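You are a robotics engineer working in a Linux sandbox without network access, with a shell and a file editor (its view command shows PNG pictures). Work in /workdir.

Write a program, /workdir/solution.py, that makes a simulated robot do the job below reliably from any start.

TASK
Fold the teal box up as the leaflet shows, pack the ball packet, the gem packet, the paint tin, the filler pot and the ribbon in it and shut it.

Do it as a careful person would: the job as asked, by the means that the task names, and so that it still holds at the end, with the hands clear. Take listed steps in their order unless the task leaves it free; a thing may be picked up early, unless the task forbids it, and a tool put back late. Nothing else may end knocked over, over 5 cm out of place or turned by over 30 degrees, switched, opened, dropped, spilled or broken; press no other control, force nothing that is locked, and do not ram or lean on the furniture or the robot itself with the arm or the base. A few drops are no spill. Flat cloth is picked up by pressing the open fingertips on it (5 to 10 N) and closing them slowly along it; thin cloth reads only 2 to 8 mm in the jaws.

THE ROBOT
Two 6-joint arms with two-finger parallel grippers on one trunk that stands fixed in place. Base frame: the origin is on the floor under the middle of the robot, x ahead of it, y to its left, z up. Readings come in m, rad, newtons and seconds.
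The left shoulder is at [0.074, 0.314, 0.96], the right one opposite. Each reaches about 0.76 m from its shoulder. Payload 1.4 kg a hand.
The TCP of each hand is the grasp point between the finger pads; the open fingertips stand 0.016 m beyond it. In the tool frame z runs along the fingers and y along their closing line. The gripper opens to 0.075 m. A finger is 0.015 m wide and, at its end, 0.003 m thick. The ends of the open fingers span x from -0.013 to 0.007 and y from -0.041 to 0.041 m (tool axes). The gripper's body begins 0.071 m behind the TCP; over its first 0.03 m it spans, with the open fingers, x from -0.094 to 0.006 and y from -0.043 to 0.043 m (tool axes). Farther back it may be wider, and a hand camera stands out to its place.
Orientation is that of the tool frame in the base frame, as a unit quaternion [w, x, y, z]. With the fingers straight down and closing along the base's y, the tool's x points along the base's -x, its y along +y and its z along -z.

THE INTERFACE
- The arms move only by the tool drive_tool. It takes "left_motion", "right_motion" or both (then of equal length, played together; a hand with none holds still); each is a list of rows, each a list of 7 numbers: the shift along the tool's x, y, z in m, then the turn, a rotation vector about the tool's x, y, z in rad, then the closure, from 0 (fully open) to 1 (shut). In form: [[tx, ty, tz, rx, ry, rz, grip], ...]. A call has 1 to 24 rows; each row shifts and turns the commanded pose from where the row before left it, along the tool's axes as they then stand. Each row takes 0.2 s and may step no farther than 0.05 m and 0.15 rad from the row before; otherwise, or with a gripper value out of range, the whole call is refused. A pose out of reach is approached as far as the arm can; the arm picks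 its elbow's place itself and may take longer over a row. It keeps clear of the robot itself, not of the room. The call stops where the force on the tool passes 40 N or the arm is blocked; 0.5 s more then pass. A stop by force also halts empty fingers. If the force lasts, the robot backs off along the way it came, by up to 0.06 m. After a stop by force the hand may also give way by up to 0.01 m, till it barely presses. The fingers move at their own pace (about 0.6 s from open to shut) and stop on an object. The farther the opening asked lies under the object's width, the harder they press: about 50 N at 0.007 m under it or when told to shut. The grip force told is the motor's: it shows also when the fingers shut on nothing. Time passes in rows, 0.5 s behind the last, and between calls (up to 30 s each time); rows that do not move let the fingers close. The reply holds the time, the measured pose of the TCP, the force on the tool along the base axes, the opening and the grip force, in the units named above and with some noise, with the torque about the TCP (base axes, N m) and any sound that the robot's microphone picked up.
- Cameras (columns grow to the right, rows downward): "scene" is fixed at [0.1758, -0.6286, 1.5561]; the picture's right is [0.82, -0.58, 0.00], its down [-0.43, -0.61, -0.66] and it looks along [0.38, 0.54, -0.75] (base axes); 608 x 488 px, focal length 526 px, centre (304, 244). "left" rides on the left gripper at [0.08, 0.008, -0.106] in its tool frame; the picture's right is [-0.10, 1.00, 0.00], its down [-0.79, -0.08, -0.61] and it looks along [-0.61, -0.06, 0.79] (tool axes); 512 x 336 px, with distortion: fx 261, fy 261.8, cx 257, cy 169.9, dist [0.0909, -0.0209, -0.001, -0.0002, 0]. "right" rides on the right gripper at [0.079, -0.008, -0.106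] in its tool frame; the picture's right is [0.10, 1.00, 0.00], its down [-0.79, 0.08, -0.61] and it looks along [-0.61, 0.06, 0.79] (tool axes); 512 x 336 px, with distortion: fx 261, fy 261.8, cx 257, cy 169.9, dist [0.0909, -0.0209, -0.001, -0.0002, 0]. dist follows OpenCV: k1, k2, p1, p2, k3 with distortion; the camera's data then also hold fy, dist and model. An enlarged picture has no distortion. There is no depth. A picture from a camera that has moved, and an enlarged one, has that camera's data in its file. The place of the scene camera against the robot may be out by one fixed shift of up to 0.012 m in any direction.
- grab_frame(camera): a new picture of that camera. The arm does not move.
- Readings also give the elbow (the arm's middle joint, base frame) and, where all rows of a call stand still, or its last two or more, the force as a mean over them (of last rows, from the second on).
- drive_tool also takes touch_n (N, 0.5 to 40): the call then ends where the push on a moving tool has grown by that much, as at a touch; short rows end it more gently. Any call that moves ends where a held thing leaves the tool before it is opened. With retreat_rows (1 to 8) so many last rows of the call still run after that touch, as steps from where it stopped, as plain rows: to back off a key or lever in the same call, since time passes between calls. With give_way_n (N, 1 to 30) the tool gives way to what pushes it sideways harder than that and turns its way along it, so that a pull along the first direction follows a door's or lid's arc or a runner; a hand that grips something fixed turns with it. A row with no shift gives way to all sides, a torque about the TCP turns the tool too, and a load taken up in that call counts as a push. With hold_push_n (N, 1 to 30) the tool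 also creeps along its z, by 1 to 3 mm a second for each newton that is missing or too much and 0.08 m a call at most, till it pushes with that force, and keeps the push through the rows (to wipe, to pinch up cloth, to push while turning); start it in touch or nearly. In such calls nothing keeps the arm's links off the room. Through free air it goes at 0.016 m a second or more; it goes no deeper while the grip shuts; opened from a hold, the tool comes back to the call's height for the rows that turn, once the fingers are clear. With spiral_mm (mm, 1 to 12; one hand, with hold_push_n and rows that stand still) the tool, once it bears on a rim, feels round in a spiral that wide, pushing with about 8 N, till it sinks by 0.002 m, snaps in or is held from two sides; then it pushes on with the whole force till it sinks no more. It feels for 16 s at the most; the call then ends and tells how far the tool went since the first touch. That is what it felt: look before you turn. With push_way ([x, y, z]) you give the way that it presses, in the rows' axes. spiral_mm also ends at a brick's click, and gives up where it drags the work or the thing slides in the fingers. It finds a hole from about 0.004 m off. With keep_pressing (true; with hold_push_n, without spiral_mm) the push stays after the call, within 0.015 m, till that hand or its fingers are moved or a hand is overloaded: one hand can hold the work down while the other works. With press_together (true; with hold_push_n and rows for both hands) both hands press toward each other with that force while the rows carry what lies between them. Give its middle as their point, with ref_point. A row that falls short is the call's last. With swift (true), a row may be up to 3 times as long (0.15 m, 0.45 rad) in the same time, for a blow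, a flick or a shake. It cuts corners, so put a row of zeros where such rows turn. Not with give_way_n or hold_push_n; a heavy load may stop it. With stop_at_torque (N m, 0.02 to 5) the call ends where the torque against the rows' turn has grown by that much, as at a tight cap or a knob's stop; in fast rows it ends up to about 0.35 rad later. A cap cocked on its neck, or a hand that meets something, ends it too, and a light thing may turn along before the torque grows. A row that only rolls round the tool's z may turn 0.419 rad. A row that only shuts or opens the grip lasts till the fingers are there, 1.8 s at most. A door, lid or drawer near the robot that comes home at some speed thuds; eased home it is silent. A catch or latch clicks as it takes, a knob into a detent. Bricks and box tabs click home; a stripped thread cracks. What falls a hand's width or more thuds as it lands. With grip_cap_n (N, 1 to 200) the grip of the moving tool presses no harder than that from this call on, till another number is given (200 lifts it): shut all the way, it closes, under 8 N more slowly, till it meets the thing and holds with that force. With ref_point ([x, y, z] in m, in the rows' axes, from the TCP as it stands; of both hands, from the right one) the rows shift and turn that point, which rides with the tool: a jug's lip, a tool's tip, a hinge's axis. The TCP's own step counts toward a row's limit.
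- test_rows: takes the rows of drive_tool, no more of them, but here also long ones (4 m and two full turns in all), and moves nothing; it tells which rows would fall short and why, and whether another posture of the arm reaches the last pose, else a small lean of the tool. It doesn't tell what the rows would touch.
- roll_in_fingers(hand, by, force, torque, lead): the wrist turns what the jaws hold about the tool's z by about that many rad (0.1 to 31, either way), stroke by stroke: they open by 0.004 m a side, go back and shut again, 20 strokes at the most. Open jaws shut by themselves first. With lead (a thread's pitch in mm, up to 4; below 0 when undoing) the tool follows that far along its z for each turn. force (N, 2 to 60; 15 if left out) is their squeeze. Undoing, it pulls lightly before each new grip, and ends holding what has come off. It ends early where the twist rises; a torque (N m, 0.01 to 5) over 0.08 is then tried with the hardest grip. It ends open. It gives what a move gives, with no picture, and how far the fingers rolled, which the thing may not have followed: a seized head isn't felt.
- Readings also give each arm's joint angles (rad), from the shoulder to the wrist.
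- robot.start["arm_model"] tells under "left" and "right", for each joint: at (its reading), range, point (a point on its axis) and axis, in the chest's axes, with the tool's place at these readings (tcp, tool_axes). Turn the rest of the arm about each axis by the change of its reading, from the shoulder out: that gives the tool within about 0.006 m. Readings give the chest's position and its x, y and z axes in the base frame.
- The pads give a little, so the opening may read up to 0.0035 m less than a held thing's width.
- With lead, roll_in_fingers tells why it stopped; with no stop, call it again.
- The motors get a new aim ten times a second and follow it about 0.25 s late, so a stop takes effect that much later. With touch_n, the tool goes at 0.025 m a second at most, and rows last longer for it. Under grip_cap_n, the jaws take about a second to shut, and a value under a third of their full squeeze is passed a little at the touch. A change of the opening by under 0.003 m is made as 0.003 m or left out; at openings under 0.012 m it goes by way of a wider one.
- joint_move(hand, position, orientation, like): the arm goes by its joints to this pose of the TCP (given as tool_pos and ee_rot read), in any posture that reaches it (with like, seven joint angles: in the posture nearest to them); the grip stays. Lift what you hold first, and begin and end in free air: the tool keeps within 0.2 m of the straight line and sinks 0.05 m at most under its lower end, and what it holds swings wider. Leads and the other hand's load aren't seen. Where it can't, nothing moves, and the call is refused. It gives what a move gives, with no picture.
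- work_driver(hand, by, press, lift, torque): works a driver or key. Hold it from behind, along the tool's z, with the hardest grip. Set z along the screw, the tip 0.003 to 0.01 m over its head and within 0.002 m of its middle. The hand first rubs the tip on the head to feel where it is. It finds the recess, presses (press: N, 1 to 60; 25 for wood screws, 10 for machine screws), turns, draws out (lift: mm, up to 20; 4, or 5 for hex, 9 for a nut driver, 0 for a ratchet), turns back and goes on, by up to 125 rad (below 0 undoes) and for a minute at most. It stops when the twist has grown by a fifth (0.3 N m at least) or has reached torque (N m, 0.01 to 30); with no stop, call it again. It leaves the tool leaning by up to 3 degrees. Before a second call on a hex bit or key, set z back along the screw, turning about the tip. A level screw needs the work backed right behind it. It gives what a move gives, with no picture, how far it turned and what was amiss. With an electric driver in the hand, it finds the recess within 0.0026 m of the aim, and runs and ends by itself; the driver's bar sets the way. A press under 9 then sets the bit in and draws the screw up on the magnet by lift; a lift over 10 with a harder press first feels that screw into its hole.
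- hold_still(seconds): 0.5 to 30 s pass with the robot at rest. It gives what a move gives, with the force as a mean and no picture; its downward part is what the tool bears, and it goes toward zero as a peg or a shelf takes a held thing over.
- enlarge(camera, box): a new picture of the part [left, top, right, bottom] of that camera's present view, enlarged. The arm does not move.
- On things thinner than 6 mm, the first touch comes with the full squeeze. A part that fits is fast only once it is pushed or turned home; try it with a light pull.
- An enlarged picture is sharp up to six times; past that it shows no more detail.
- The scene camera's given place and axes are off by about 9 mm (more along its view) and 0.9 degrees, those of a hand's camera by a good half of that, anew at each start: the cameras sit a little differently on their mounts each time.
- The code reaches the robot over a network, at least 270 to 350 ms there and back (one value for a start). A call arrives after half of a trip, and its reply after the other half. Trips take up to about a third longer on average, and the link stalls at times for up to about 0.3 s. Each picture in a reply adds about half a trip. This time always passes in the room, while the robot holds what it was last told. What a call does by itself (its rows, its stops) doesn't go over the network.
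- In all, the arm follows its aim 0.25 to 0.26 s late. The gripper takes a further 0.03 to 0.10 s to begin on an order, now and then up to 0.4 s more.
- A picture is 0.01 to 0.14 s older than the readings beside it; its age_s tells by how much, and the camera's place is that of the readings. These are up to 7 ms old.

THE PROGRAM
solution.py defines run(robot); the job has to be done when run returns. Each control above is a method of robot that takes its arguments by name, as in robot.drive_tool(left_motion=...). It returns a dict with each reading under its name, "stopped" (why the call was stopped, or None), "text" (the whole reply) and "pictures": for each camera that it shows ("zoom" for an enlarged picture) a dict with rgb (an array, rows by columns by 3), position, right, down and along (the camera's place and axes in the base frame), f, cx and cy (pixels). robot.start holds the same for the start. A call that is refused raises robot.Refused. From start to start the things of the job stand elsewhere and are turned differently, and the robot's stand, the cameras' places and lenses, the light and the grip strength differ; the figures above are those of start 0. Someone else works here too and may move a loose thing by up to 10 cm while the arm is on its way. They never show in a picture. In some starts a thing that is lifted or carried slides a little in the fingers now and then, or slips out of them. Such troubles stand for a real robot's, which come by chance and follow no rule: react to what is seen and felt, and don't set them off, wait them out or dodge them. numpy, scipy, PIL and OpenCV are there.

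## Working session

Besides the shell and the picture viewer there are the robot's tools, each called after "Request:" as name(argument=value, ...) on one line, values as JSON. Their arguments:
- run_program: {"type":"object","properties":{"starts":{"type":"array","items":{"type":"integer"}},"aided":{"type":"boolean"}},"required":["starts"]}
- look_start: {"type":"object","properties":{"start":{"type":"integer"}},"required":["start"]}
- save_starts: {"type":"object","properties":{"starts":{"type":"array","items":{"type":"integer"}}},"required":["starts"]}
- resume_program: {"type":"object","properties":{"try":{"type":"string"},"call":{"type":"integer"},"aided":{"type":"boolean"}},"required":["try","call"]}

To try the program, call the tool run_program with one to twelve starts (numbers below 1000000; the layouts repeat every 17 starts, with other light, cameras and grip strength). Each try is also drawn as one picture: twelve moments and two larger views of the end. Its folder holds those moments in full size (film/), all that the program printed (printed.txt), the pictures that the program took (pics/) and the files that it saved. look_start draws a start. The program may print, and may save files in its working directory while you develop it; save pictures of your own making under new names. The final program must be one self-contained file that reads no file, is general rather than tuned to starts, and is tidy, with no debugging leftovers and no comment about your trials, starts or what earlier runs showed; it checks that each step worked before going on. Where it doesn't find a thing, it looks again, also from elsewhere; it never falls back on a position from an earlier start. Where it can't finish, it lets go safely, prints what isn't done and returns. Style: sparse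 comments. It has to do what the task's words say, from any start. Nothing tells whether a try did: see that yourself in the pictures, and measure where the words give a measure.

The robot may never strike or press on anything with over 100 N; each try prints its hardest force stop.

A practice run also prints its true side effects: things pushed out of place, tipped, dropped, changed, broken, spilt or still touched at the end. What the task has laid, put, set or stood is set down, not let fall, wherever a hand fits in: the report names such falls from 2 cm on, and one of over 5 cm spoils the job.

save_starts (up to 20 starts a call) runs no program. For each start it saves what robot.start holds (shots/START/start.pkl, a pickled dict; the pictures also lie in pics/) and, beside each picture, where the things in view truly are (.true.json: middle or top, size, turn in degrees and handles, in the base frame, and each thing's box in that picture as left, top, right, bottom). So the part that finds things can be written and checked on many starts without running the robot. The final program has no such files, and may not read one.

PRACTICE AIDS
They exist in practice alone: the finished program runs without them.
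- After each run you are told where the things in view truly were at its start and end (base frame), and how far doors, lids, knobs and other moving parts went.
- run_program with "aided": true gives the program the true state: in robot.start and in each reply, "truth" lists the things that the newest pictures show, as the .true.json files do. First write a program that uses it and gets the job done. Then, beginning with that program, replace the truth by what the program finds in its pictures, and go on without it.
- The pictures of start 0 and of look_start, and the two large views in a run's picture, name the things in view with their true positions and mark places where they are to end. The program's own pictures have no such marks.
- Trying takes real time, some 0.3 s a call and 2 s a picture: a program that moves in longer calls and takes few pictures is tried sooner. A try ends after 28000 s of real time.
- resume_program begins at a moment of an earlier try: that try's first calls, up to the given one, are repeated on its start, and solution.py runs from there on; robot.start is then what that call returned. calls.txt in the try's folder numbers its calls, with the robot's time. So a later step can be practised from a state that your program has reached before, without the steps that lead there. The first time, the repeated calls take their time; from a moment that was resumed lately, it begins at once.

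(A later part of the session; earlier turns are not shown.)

```bash
cd /workdir; cat src/h_pack.py src/i_shut.py src/j_run.py; cat mk.py dev.py
```

```text
BOARD = TABLE + 0.008


class Block:
    """An upright block, or a cylinder if it has no width; its pose is the middle of its bottom."""

    def __init__(self, length, width, height, pose=None):
        self.size = np.array([length, width or length, height]) / 1000
        self.radius = 0 if width else self.size[0] / 2
        self.pose = pose

    def beside(self, points):
        q = np.abs(points[..., :2]) - self.size[:2] / 2 + self.radius
        return np.linalg.norm(q.clip(0), axis=-1) + q.max(-1).clip(None, 0) - self.radius

    def distance(self, points):
        points = apply(inv(self.pose), points)
        return np.maximum(self.beside(points), points[..., 2] - self.size[2])

    def outline(self):
        ways = np.array([heading(a) for a in np.arange(16) * np.pi / 8])
        return (ways if self.radius else (1.5 * ways).clip(-1, 1)) * self.size / 2


class Item(Block):
    """A thing to pack; slot is its x, y and turn in the box, rim the edge of its top that has another colour."""

    def __init__(self, name, size, colour, slot, rim=0.0):
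        super().__init__(*size)
        self.name, self.dimensions, self.colour, self.rim = name, size, colour, rim
        self.slot = frame(rot(Z * slot[2] * RAD), [slot[0] / 1000, slot[1] / 1000, CARD / 2])

    def matches(self, view, box, near, span):
        """The best few scores and poses of the item in a view, in the plane of near and within span of it."""
        cell, turn = (0.001, 2) if span < 0.03 else (0.0025, 12)
        edge, half = round(span / cell), round(0.05 / cell)
        steps = np.arange(-edge - half, edge + half + 1) * cell
        grid = np.stack(np.broadcast_arrays(steps[:, None], steps, self.size[2]), -1)
        points = apply(near, grid)
        uv = view.project(points)
        rgb, seen = sample(view.rgb, uv), view.holds(uv)
        card = np.zeros(seen.shape)
        card[seen] = box.hit(view.eye, points[seen] - view.eye)[0]
        seen, masks = card > 0.97, colours(rgb)
        pale = masks["white"] | masks["wood"] & np.isfinite(card)
        value = np.float32(rgb.max(-1) * (masks[self.colour] | pale) * seen)
        brightest = np.maximum(cv2.dilate(value, np.ones((int(0.03 / cell),) * 2)), 0.7 * np.percentile(view.rgb.max(-1), 90))
        # bare metal shows darker in the box's shade
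        top = (10 * (value / brightest - np.where(np.isfinite(card) & (self.rim > 0), 0.53, 0.68))).clip(-1, 1)
        if self.colour != "white":
            top = np.where(masks[self.colour] & (value > 0.55 * brightest), 1, top)
        top = cv2.morphologyEx(np.float32(top), cv2.MORPH_CLOSE, np.ones((2 * int(0.003 / cell) + 1,) * 2)) * seen
        # the item's side may have any colour
        eye, patch = apply(inv(near), view.eye), grid[edge:-edge, edge:-edge]
        side = eye * self.size[2] / eye[2] * (span < 0.05)
        yaws, scores = [0] if self.radius else np.arange(-90, 90, turn) * RAD, []
        for yaw in yaws:
            away = [self.beside((patch - share * side) @ rot(Z * yaw)) for share in (0, 0.5, 1)]
            inside = (-(away[0] + self.rim) / 0.002).clip(0, 1)
            outside = (np.min(away, 0) / 0.002).clip(0, 1) * (np.min(away, 0) < 0.007)
            kernel = np.float32(inside / inside.sum() - outside / outside.sum()) / 2
            agree, shown = (cv2.matchTemplate(np.float32(image), k, cv2.TM_CCORR)
                            for image, k in ((top, kernel), (seen, np.abs(kernel))))
            scores.append(agree / np.maximum(shown, 0.5) - 0.7 * (1 - shown))
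        best, which = np.max(scores, 0), np.argmax(scores, 0)
        peaks = np.argwhere(best == cv2.dilate(best, np.ones((int(0.04 / cell),) * 2)))
        return [(best[i, j], near @ frame(rot(Z * yaws[which[i, j]]), [(i - edge) * cell, (j - edge) * cell, 0]))
                for i, j in sorted(peaks, key=lambda peak: -best[tuple(peak)])[:3]]

    def shade(self, view, pose):
        """The colour that the view shows on the item; a bright top may be washed out."""
        points = [apply(pose, self.outline() * share + Z * self.size[2] * level)
                  for share in (0.2, 0.4, 0.6, 0.8) for level in (1, 0.6, 0.2)]
        masks = colours(sample(view.rgb, view.project(np.array(points))))
        colour = max(("purple", "pink", "yellow"), key=lambda name: masks[name].mean())
        return colour if masks[colour].mean() > 0.08 else "white"

    def on_wood(self, view, pose):
        around = apply(pose, self.outline() * 1.5)
        return colours(sample(view.rgb, view.project(around)))["wood"].mean() > 0.6


class Packer(Builder):
    """Packs the things with the left hand."""

    PAD = TIP - 0.004 * Z
    WALLS = ((2.8, 170, 53, 81.5, 0), (2.8, 170, 53, -81.5, 0), (164, 10, 54, 0, 83), (164, 2.8, 50, 0, -83.5))

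    def __init__(self, robot):
        super().__init__(robot)
        self.items = [Item("ball packet", (58, 40, 21), "white", (38, 26, 0)),
                      Item("gem packet", (46, 34, 18), "purple", (-42, -4, 0)),
                      Item("paint tin", (45, None, 21), "white", (-30, 41, 0), 0.0035),
                      Item("filler pot", (48, None, 21), "yellow", (-27, -51, 0)),
                      Item("ribbon", (44, None, 18), "pink", (30, -27, 0))]
        self.seats = {}

    def obstacles(self, item):
        for other in self.items:
            if other.name in self.seats:
                other.pose = self.box.pose @ self.seats[other.name]
        walls = [Block(*size, self.box.pose @ frame(None, [x / 1000, y / 1000, 0])) for *size, x, y in self.WALLS]
        return walls + [other for other in self.items if other is not item and other.pose is not None]

    def clearance(self, item, points):
        near = [block for block in self.obstacles(item) if block.distance(points.reshape(-1, 3)[::17]).min() < 0.06]
        return np.min([block.distance(points).min(-1) for block in near] + [np.ones(points.shape[:-2])], 0)

    def margin(self, points, back=0.082):
        """How far these points keep from where the wings, the flap and the back wall are to be."""
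        x, y, _ = np.moveaxis(apply(inv(self.box.pose), points), -1, 0)
        return np.minimum(0.073 - np.abs(x), np.minimum(0.069 - y, y + back)).min(-1)

    def packed(self, item):
        if item.name not in self.seats:
            return False
        others = self.obstacles(item)[len(self.WALLS):]
        outline = apply(item.pose, item.outline())
        # the back wall shoves in what stands out a little there
        return self.margin(outline, 0.094) > -0.002 and all(other.distance(outline).min() > -0.004 for other in others)

    def reaching(self, point, bearing, tilt, roll=0):
        """The hand with its pads at the point, its camera towards the bearing and its top tilted that way."""
        cam = heading(bearing)
        return tool(-Z - np.tan(tilt * RAD) * cam + np.tan(roll * RAD) * np.cross(Z, cam), cam, point, self.PAD)

    def spot_item(self, item, view, near, span):
        """Takes an item's place from a view, be it in the box, on the board or on the table."""
        found = []
        for score, pose in item.matches(view, self.box, frame(None, [*near[:2], BOARD]), span):
            if score > 0.45 and item.shade(view, pose) == item.colour:
                boxed = self.margin(pose[None, :3, 3]) > -0.005
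                height = self.box.pose[2, 3] + CARD / 2 if boxed else TABLE if item.on_wood(view, pose) else BOARD
                alike = [(*other.matches(view, self.box, frame(None, [*pose[:2, 3], height]), 0.014)[0], other)
                         for other in self.items if other.colour == item.colour]
                score, pose, best = max(alike, key=lambda match: match[0])
                if best is item and score > (0.64 if boxed else 0.86 if span > 0.05 and item.colour == "white" else 0.7):
                    found.append((score, pose, boxed))
        if not found:
            return False
        item.score, item.pose, boxed = max(found, key=lambda match: match[0])
        self.seats.pop(item.name, None)
        if boxed:
            self.seats[item.name] = inv(self.box.pose) @ item.pose
        return True

    def overview(self, wanted):
        """Looks over the table and into the box until these items are seen."""
        hand, wanted = self.left, list(wanted)
        x, y, _ = self.box.spot
        stations = [(0.36, 0.22), (0.38, 0.10), (0.38, 0.34), (0.46, 0.2), (0.29, 0.2), (x - 0.03, y + 0.03), (x - 0.05, y - 0.03)]
        for station, turn in [(station, turn) for turn in (0, -0.9) for station in stations]:
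            point = np.array([*station, TABLE + 0.17])
            poses = [self.reaching(point, self.inward(point) + turn, tilt) for tilt in (-10, 0, 10, 20, 30)]
            self.go(hand, hand.easiest(poses, lambda pose: [pose]), 0)
            view = self.view(hand)
            for item in list(wanted):
                near, span = ((0.48, 0.15), 0.28) if item.pose is None else (item.pose[:2, 3], 0.28 if turn else 0.15)
                if self.spot_item(item, view, near, span):
                    wanted.remove(item)
            if not wanted:
                return
        raise Trouble(f"the {wanted[0].name} isn't to be seen")

    def inward(self, point):
        x, y, _ = self.left.chain.point[0] - point
        return np.arctan2(y, x)

    def inspect(self, item):
        """Looks at an item from as steeply above as the arm allows."""
        point = item.pose[:3, 3]
        poses = [backed(self.reaching(point, self.inward(point) + turn, tilt), 0.115)
                 for tilt in (0, 8, 16, 24, 32) for turn in (0, -0.8, 0.8, -1.5)]
        poses = [raised(pose, max(0, TABLE + 0.085 - pose[2, 3])) for pose in poses]
        self.travel(self.left, self.left.easiest(poses, lambda pose: [pose]), OPENING, TABLE + 0.085)
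        if self.margin(point[None]) > -0.04:
            self.look(self.left)
        if not self.spot_item(item, self.view(self.left), point, 0.04):
            self.overview([item])

    def plan_pick(self, item):
        """The hand's pose, the item's width in the jaws and their opening."""
        middle = apply(item.pose, Z * item.size[2] / 2)
        yaw = np.arctan2(item.pose[1, 0], item.pose[0, 0])
        options = []
        turns, offsets = (range(0, 360, 15), [0]) if item.radius else (range(0, 360, 90), (0, 0.011))
        for turn, offset, tilt, roll in itertools.product(turns, offsets, (0, 10, 18, 25, 31, 37, 43), (0, -10, 10)):
            pose = self.reaching(middle + offset * heading(yaw + turn * RAD), yaw + turn * RAD, tilt, roll)
            across = item.size[0 if turn % 180 else 1]
            cost = 0.0002 * abs(tilt - 20) + 0.0004 * abs(roll) + 0.4 * (across - item.size[1]) + 0.15 * offset
            cost -= 0.001 * np.cos(yaw + turn * RAD - self.inward(middle))
            for width in (min(OPENING, across + 0.022), across + 0.009):
                room = self.clearance(item, apply(pose, hand_hull(width)))
                options.append((cost - min(room, 0.006) - 0.4 * (width - across), pose, across, width))
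        for _, pose, across, width in sorted(options, key=lambda option: option[0]):
            if min(self.left.ease(T) for T in (pose, backed(pose, 0.08), raised(pose, 0.01))) > 0.03:
                return pose, across, width
        raise Trouble(f"the {item.name} is out of reach")

    def plan_place(self, item, hold, across):
        """The hand's pose that sets the item down near its slot, with room for the fingers; hold is the item in the hand."""
        steps = np.arange(-0.104, 0.105, 0.004)
        places = apply(self.box.pose, item.slot[:3, 3] + [(x, y, 0) for x in steps for y in steps])
        places = places[self.margin(places[:, None]) > item.size[1] / 2]
        away = np.linalg.norm(apply(inv(self.box.pose @ item.slot), places), axis=1)
        awaited = [Block(*other.dimensions, self.box.pose @ other.slot) for other in self.items
                   if other is not item and other.name not in self.seats]
        picked, options = np.arctan2(-hold[0, 2], -hold[2, 2]) / RAD, []
        for bearing, tilt in itertools.product(np.arange(45, 226, 15) * RAD + self.box.spot[2], (10, 17, 24)):
            if abs(tilt - picked) > 21:
                continue
            pose = self.reaching(np.zeros(3), bearing, tilt)
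            outline = apply(pose @ hold, item.outline())
            shift = -np.r_[outline[:, :2].mean(0), outline[:, 2].min()]
            feet = places[:, None] + (outline + shift) * [1, 1, 0]
            room = np.minimum(self.margin(feet) + 0.002, self.clearance(item, feet))
            free = np.flatnonzero(room > 0)
            if len(free):
                hull = apply(pose, hand_hull(across + 0.008)) + shift
                room = np.minimum(room[free], self.clearance(item, places[free, None] + hull)).clip(None, 0.007)
                crowding = sum((0.01 - block.distance(feet[free]).min(1)).clip(0) for block in awaited)
                costs = 0.15 * away[free] + 0.5 * crowding + 0.00008 * abs(tilt - picked) - room - 3 * room.clip(None, 0)
                options += [(costs[i], frame(None, places[free[i]] + shift) @ pose) for i in np.argsort(costs)[:6]]
        for _, pose in sorted(options, key=lambda option: option[0]):
            if min(self.left.ease(pose), self.left.ease(raised(pose, 0.06))) > 0.03:
                return pose
        raise Trouble(f"there is no room for the {item.name}")

    def approach(self, item, pose, width):
        """Brings the fingers close to the item, and tells whether it still lies there."""
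        self.move(self.left, backed(pose, 0.036), width, speed=0.08, settle=2)
        score, found = item.matches(self.view(self.left), self.box, frame(None, item.pose[:3, 3]), 0.014)[0]
        say('close', item.name, float(score), (found[:2, 3] - item.pose[:2, 3]) * 1e3)
        return score > 0.6 and gap(found, item.pose)[0] < 0.008

    def pick(self, item):
        """Gives the hand's pose as it closed on the item, and the item's width in the jaws."""
        hand, doubted = self.left, False
        for _ in range(7):
            pose, across, width = self.plan_pick(item)
            seen, above = item.pose, backed(pose, 0.085)
            self.travel(hand, hand.lifted(above, TABLE + 0.075 - above[2, 3]), OPENING, TABLE + 0.085)
            if not self.spot_item(item, self.view(hand), seen[:3, 3], 0.03):
                self.overview([item])
            elif gap(seen, item.pose)[0] < 0.012:
                pose, across, width = self.plan_pick(item)
                if gap(pose, above)[1] < 0.3:
                    self.plan_place(item, inv(pose) @ item.pose, across)
                    if self.approach(item, pose, width) or doubted:
                        break
                    self.move(hand, hand.lifted(hand.want, 0.045), speed=0.08)
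                    doubted = True
        else:
            raise Trouble(f"the {item.name} doesn't stay in its place")
        self.move(hand, pose, speed=0.05, settle=1)
< truncated lines 258-448 >
...f.pushing(self.box.fold["back"], self.box.fold["lid"]) @ frame(None, -0.015 * Y)

        # the flap is tucked by what is seen from where the hand then is, as the arm's errors change with its posture
        self.hover(self.right, self.overhead, OPENING)
        from_above = self.box.pose
        self.hover(self.right, lambda: backed(behind(), 0.06), OPENING)
        self.move(self.right, behind(), speed=0.08, settle=1)
        back, lid = self.box.fold["back"], max(0, self.box.fold["lid"])
        way = [(angle, lid) for angle in np.arange(89, back, -10)[::-1]] + [(89, angle) for angle in np.arange(62, lid, -9)[::-1]]
        self.lose_lid()
        self.move(self.right, [self.pushing(*angles) for angles in way], speed=0.08, settle=1)
        if gap(from_above, self.box.pose)[0] < 0.016:
            self.box = self.box.moved(from_above)

    def shove_lid(self):
        """A lid that has sprung open is too bent to take the back wall along, so shut fingers push at its root first."""
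        def pose(back, lid, lever, width=0.0):
            panel = Box(np.eye(4), {"back": back, "lid": lid}).frames["lid"]
            tilt = np.interp(back + lid, (60, 100), (55, 35))
            return self.astride(apply(panel, [0, -0.1397 - lever, -0.004]), -tilt, width, -1, self.lean)

        back, lid = self.box.fold["back"], min(self.box.fold["lid"], 62)
        behind = pose(back, lid, 0.015) @ frame(None, -0.02 * Y)
        self.go(self.right, backed(behind, 0.06), 0)
        self.move(self.right, behind, speed=0.08, settle=1)
        self.lose_lid()
        self.move(self.right, [pose(angle, lid, 0.015) for angle in np.linspace(back, 92, 5)], speed=0.05, settle=1)
        say('root')
        self.move(self.right, [pose(91, max(lid, 56), 0.04), pose(89, 64, 0.08), pose(89, 64, 0.128)], speed=0.05, settle=1)
        say('slid')
        widths = list(np.linspace(0, OPENING, 6))
        self.move(self.right, [pose(89, 64, 0.128, width) for width in widths], widths)

    def curl(self, steps):
        for step in steps:
            pose, width = self.tucking(*step)
            self.move(self.right, [pose] * 2, width, -1.5 * Y * (step[2] > 90), speed=0.04, settle=2)
            say('tuck', step)

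    def tuck(self):
        """Curls the flap under, so that it enters behind the front wall as the lid comes down."""
        for more, afresh in ((0, True), (8, False), (16, False), (10, True), (20, False)):
            if afresh:
                self.move(self.right, self.pushing(89, 62), speed=0.04)
                self.curl([(66, 0, 66, 34), (67, -4, 83, 28), (69, -7, 100, 25), (71, -9, 114 + more, 25), (74, -10, 117 + more, 24)])
            else:
                # a flap that has landed on the wall stays there till it is shoved off
                self.curl([(78, -10, flap, 27, 12) for flap in (75, 95, 110, 117 + more)])
            self.curl([(78, -10, 117 + more, 24), (82, -10, 116 + more, 20)])
            if more or not self.held_up(0.007):
                self.curl([(84, -10, 113, 18)])
                self.move(self.right, self.on_lid(89, 80, -5, 52), OPENING, speed=0.04, settle=1)
                self.move(self.right, self.on_lid(89, 85, 10, 52), speed=0.04)
                if not self.held_up(0.007):
                    return
            self.move(self.right, self.on_lid(89, 75, -10, 52), OPENING, speed=0.04, settle=1)
        raise Trouble("the flap doesn't go in")

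    def press(self):
        for step in ((89, 87, 15), (90, 90, 15), (90, 92, 15)):
            self.move(self.right, self.on_lid(*step, 52), speed=0.04, settle=1)
            if self.held_up(0.015):
                raise Trouble("the lid doesn't go down")
        self.wait(15)
        self.move(self.right, raised(self.right.want, 0.09), speed=0.04)

    def choose_lean(self):
        """The hand leans outwards as far as the arm's length asks for."""
        def key_poses(lean):
            self.lean = lean
            curls = (66, 0, 66, 34), (71, -9, 114, 25), (78, -10, 125, 27, 12), (82, -10, 116, 20)
            poses = [self.pushing(25, 0), self.pushing(89, 10), self.pushing(89, 62), self.on_lid(89, 75, -10, 52)]
            return poses + [(self.tucking(*curl)[0], -1.5 * Y) for curl in curls]

        self.lean = self.right.easiest((0, 8, 14, 20), key_poses, 0.1)

    def shut(self):
        hand = self.right
        if self.unsure:
            self.search(hand)
        if self.slope > 175:
            return
        fresh = self.box.fold["lid"] < 38 and self.slope < 100
        if fresh:
            self.bring(self.tray_spot(0.082))
        self.park(hand)
        self.choose_lean()
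        self.steady()
        if fresh:
            self.mend_ears()
            self.prop()
            self.swing_lid()
        else:
            self.lose_lid()
            self.search(hand)
            if self.slope < 168:
                self.shove_lid()
        if self.slope < 168:
            if self.held_up(0.012):
                raise Trouble("the wings don't go in")
            self.tuck()
        else:
            self.go(hand, raised(self.on_lid(89, 81, 10, 52), 0.02), OPENING)
            self.lose_lid()
        self.press()
        self.unsteady()
        self.park(self.left, TABLE + 0.11)
        self.search(hand)
        if self.slope < 175:
            raise Trouble("the lid doesn't stay shut")


class Job(Closer):
    def steps(self):
        return [("finding the box", self.survey),
                ("the side walls", self.sides),
                ("gauging the left arm", self.gauge_left),
                ("the ears", self.ears),
                ("the front wall", self.front),
                ("the wall's top", self.top),
                ("the inner wall", self.tray),
                ("the back wall", self.back),
                ("the wings and the flap", self.wings),
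                ("packing", self.pack),
                ("shutting the lid", self.shut)]

    def withdraw(self):
        """Lets go and lifts both hands clear."""
        waiting = list(self.hands)
        for hand in self.hands[::-1] * 3:
            if hand in waiting:
                try:
                    if apply(hand.want, TIP)[2] < self.clear_height():
                        self.travel(hand, hand.want, min(OPENING, hand.opening + 0.02))
                    self.park(hand)
                    waiting.remove(hand)
                except Trouble as trouble:
                    print(f"The {hand.name} hand can't withdraw: {trouble}")
        self.drop_hold()

    def attempt(self, name, step):
        for _ in range(5):
            try:
                step()
                return True
            except (Trouble, self.robot.Refused) as trouble:
                print(f"Trouble with {name}: {trouble}")
                self.withdraw()
        return False


def run(robot):
    job = Job(robot)
    steps = job.steps()
    while steps and job.attempt(*steps[0]):
        steps.pop(0)
    job.withdraw()
    print("Not done: " + ", ".join(name for name, _ in steps) if steps else "The box is folded, packed and shut.")
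#!/usr/bin/env python3
"""mk.py [-r run state] [-u until] [-v level] [extra.py]: dev build; mk.py final: plain build"""
import sys,glob,base64,zlib,pickle,py_compile
a=sys.argv[1:]; s=''.join(open(f).read() for f in sorted(glob.glob('/workdir/src/*.py')))
if a!=['final']:
    s+=open('/workdir/dev.py').read()
    while a:
        k=a.pop(0)
        if k=='-r':
            pre=a.pop(0); st=a.pop(0)
            for run in sorted(glob.glob('/workdir/runs/'+pre+'*')):
                if not glob.glob(run+'/state%s.pkl'%st): continue
                b=open(run+'/state%s.pkl'%st,'rb').read()
                s+='RESUME.append(%r)\n'%base64.b64encode(zlib.compress(b)).decode(); print('resume',run,'call',pickle.loads(b)[0])
        elif k=='-u': s+='UNTIL=%s\n'%a.pop(0)
        elif k=='-v': s+='VERBOSE=%s\n'%a.pop(0)
        else: s+=open(k).read()
if a==['final']:
    import re; s=re.sub(r'(?m)^ *say\(.*\n','',s).replace('item.score, ','_, ')
open('/workdir/solution.py','w').write(s); py_compile.compile('/workdir/solution.py',doraise=True)


# ---- dev harness
import pickle, io, contextlib, traceback, base64, zlib, time, sys
np.set_printoptions(suppress=True, linewidth=200, precision=1)
TN={'right side':'near','left side':'far','right front ear':'near front ear','left front ear':'far front ear','right back ear':'near back ear','left back ear':'far back ear','front wall':'front','wall top':'top','inner wall':'inner','back wall':'back','lid':'lid','lid flap':'flap','right lid wing':'near wing','left lid wing':'far wing'}
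def short(n): return ''.join(w[0] for w in n.split()) if ' ' in n else n
def dump(o):
    if isinstance(o,(Hand,Chain,Box,Ground,Rig)) or type(o).__name__ in('Item',): return ('OBJ',type(o).__name__,{k:dump(v) for k,v in o.__dict__.items() if k not in('robot','left','right')})
    if isinstance(o,list): return [dump(x) for x in o]
    if isinstance(o,dict): return {k:dump(v) for k,v in o.items()}
    return o
def load(o):
    if isinstance(o,tuple) and len(o)==3 and isinstance(o[0],str) and o[0]=='OBJ':
        c=globals()[o[1]]; x=c.__new__(c); x.__dict__.update({k:load(v) for k,v in o[2].items()}); return x
    if isinstance(o,list): return [load(x) for x in o]
    if isinstance(o,dict): return {k:load(v) for k,v in o.items()}
    return o
class Spy:
    def __init__(s,robot,n=0): s.r=robot; s.start=robot.start; s.Refused=robot.Refused; s.n=n; s.T={}; s.now={}; s.calls=[]; s.pic=None; s.t=0; s.upd(robot.start)
    def upd(s,r):
        if 'truth' in r: s.now={t['name']:t for t in r['truth']}; s.T.update(s.now)
        s.t=r.get('t',s.t)
    def folds(s): return {TN[k[9:]]:t['now'] for k,t in s.now.items() if k[9:] in TN}
    def __getattr__(s,name):
        def call(**kw):
            assert s.t<LIMIT,'time limit'; s.n+=1; r=getattr(s.r,name)(**kw); s.upd(r)
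            if r.get('pictures'): s.pic=r['pictures']
            odd=[l for l in r.get('text','').split('\n') if l.startswith(('stopped','heard')) or 'out of reach' in l]
            if odd: print('  ! #%d'%s.n,' | '.join(odd).replace('; the commanded pose is now the measured one','')[:220])
            s.calls.append((s.n,name,kw,{k:v for k,v in r.items() if k not in('pictures','text')}))
            return r
        return call
def state(spy,box=None):
    b=spy.T.get('teal box'); out=''
    if b:
        out='T(%.3f %.3f %.0f%s)'%(*b['centre'][:2],b['yaw']%360-180,' tilt%d'%b['tilt'] if b['tilt'] else '')
        if box: out+=' e(%.0f %.0f %.1f z%.1f)'%((box.spot[0]-b['centre'][0])*1e3,(box.spot[1]-b['centre'][1])*1e3,box.spot[2]/RAD-(b['yaw']%360-180),(box.pose[2,3]-TABLE-CARD/2)*1e3)
    F=spy.folds()
    for n in CREASES:
        t=F.get(n); m=box.fold[n] if box else None
        if box is None:
            if t is not None and abs(t)>3: out+=' %s %.0f'%(short(n),t)
        elif (t is not None and abs(t-m)>3) or n in state.watch: out+=' %s %.0f/%s'%(short(n),m,'%.0f'%t if t is not None else '?')
    return out
state.watch=()
LOOKS=[]; _find=find_box
def find_box(box,view,unsure=None,*a,**kw):
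    t0=time.process_time(); fit=_find(box,view,unsure,*a,**kw); spy=JOB.robot; state.watch=tuple(unsure or ())
    cam=list(spy.pic)[0]; ok=fit.good and all(fit.shows(c) for c in unsure or ())
    if VERBOSE>1 or not ok or unsure: print(' look #%d %s n%d %.2f%s'%(spy.n,cam[0],fit.count,fit.share,'' if ok else ' BAD' if not fit.good else ' UNSHOWN'),state(spy,fit.box))
    pic=dict(spy.pic[cam]); pic['rgb']=cv2.imencode('.png',np.asarray(pic['rgb'],'u1'))[1]
    LOOKS.append(dict(n=spy.n,cam=cam,pic=pic,pose=view.pose,box=(box.pose,box.fold),unsure=unsure,a=a,kw=kw,fit=(fit.box.pose,fit.box.fold,fit.count,fit.share,ok),truth=dict(spy.now),T=dict(spy.T)))
    return fit
def say(*a):
    print('  #%d'%JOB.robot.n,*[round(x,4) if isinstance(x,float) else x for x in a],re.sub(r' (front 90|near 89|far 89|nfe 90|ffe 90|near 90|far 90)','',state(JOB.robot)))
_cal=Hand.calibrate
def cal(self,s,spot,lee):
    r=_cal(self,s,spot,lee)
    if len(s)>4: print(' cal',self.name,len(s),'miss',r[1]*1e3,'dq',self.errors[:6]/RAD,'base',self.errors[6:9]*1e3,'cam',self.errors[9:12]*1e3)
    return r
Hand.calibrate=cal
def traced(cls,*names):
    for n in names:
        def f(self,*a,_f=getattr(cls,n),_n=n,**k):
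            r=_f(self,*a,**k); say(_n); return r
        setattr(cls,n,f)
traced(Builder,'lock_tabs'); traced(Closer,'prop')
def rel(spy,name):
    b=spy.T.get('teal box'); t=spy.now.get(name)
    if not b or not t: return ''
    p=rot(-Z*(b['yaw']-180)*RAD)@(np.array(t['centre'])-b['centre'])
    return 'true in box (%.0f %.0f %.0f) yaw %.0f tilt %d'%(*p*1e3,(t['yaw']-b['yaw']+90)%180-90,t['tilt'])
_spot=Packer.spot_item; ITEMLOOKS=[]
def spot_item(self,item,view,near,span):
    ok=_spot(self,item,view,near,span); spy=self.robot; t=spy.now.get(item.name)
    if not ok: print('  #%d no %s (span %.2f)'%(spy.n,item.name,span)) if span<.1 or item.pose is not None else 0
    elif item.name in self.seats: print('  #%d %s %.2f seat'%(spy.n,item.name,item.score),(self.seats[item.name][:2,3]*1e3).round(),rel(spy,item.name))
    elif span<.1 or t and np.linalg.norm(item.pose[:2,3]-t['centre'][:2])>.03: print('  #%d %s %.2f z%.0f'%(spy.n,item.name,item.score,item.pose[2,3]*1e3-740),((item.pose[:2,3]-t['centre'][:2])*1e3).round() if t else item.pose[:2,3]*1e3)
    return ok
Packer.spot_item=spot_item
_tr=Packer.transfer
def transfer(self,item):
    _tr(self,item); print('  planned',item.name,(apply(inv(self.box.pose),item.pose[:3,3])[:2]*1e3).round())
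Packer.transfer=transfer
LIMIT=3000
VERBOSE=1; RESUME=[]; UNTIL=99; HOOK=None
def run(robot):
    global JOB
    with open('out.txt','w') as o, contextlib.redirect_stdout(o):
        try:
            if RESUME:
                C=[pickle.loads(zlib.decompress(base64.b64decode(r))) for r in RESUME]; C=[(n,k,load(d)) for n,k,d in C]
                n,k,JOB=min(C,key=lambda c:sum(np.linalg.norm(h.read[:3,3]-robot.start[h.name+'_tool_pos']) for h in c[2].hands)); JOB.robot=Spy(robot,n); JOB.left,JOB.right=JOB.hands; JOB.__dict__.setdefault('rivals',[]); JOB.__dict__.setdefault('home',None)
            else: k=0; JOB=Job(Spy(robot))
            spy=JOB.robot; steps=JOB.steps()
            if HOOK: HOOK(JOB)
            for i in range(k,min(UNTIL,len(steps))):
                print('==',i,steps[i][0],'#%d t=%.0f'%(spy.n,spy.t)); ok=JOB.attempt(*steps[i])
                if i==0: print('edge',JOB.ground.edge,np.round(JOB.flat_spot(),3).tolist(),np.round(JOB.tray_spot(),3).tolist())
                if not ok: print('GAVE UP'); break
                pickle.dump((spy.n,i+1,dump(JOB)),open('state%d.pkl'%(i+1),'wb'))
            else:
                if UNTIL>len(steps): JOB.withdraw()
            print('== end #%d t=%.0f'%(spy.n,spy.t),state(spy))
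        except Exception: traceback.print_exc(file=o)
        pickle.dump(LOOKS,open('looks.pkl','wb')); pickle.dump(JOB.robot.calls,open('calls.pkl','wb'))
```

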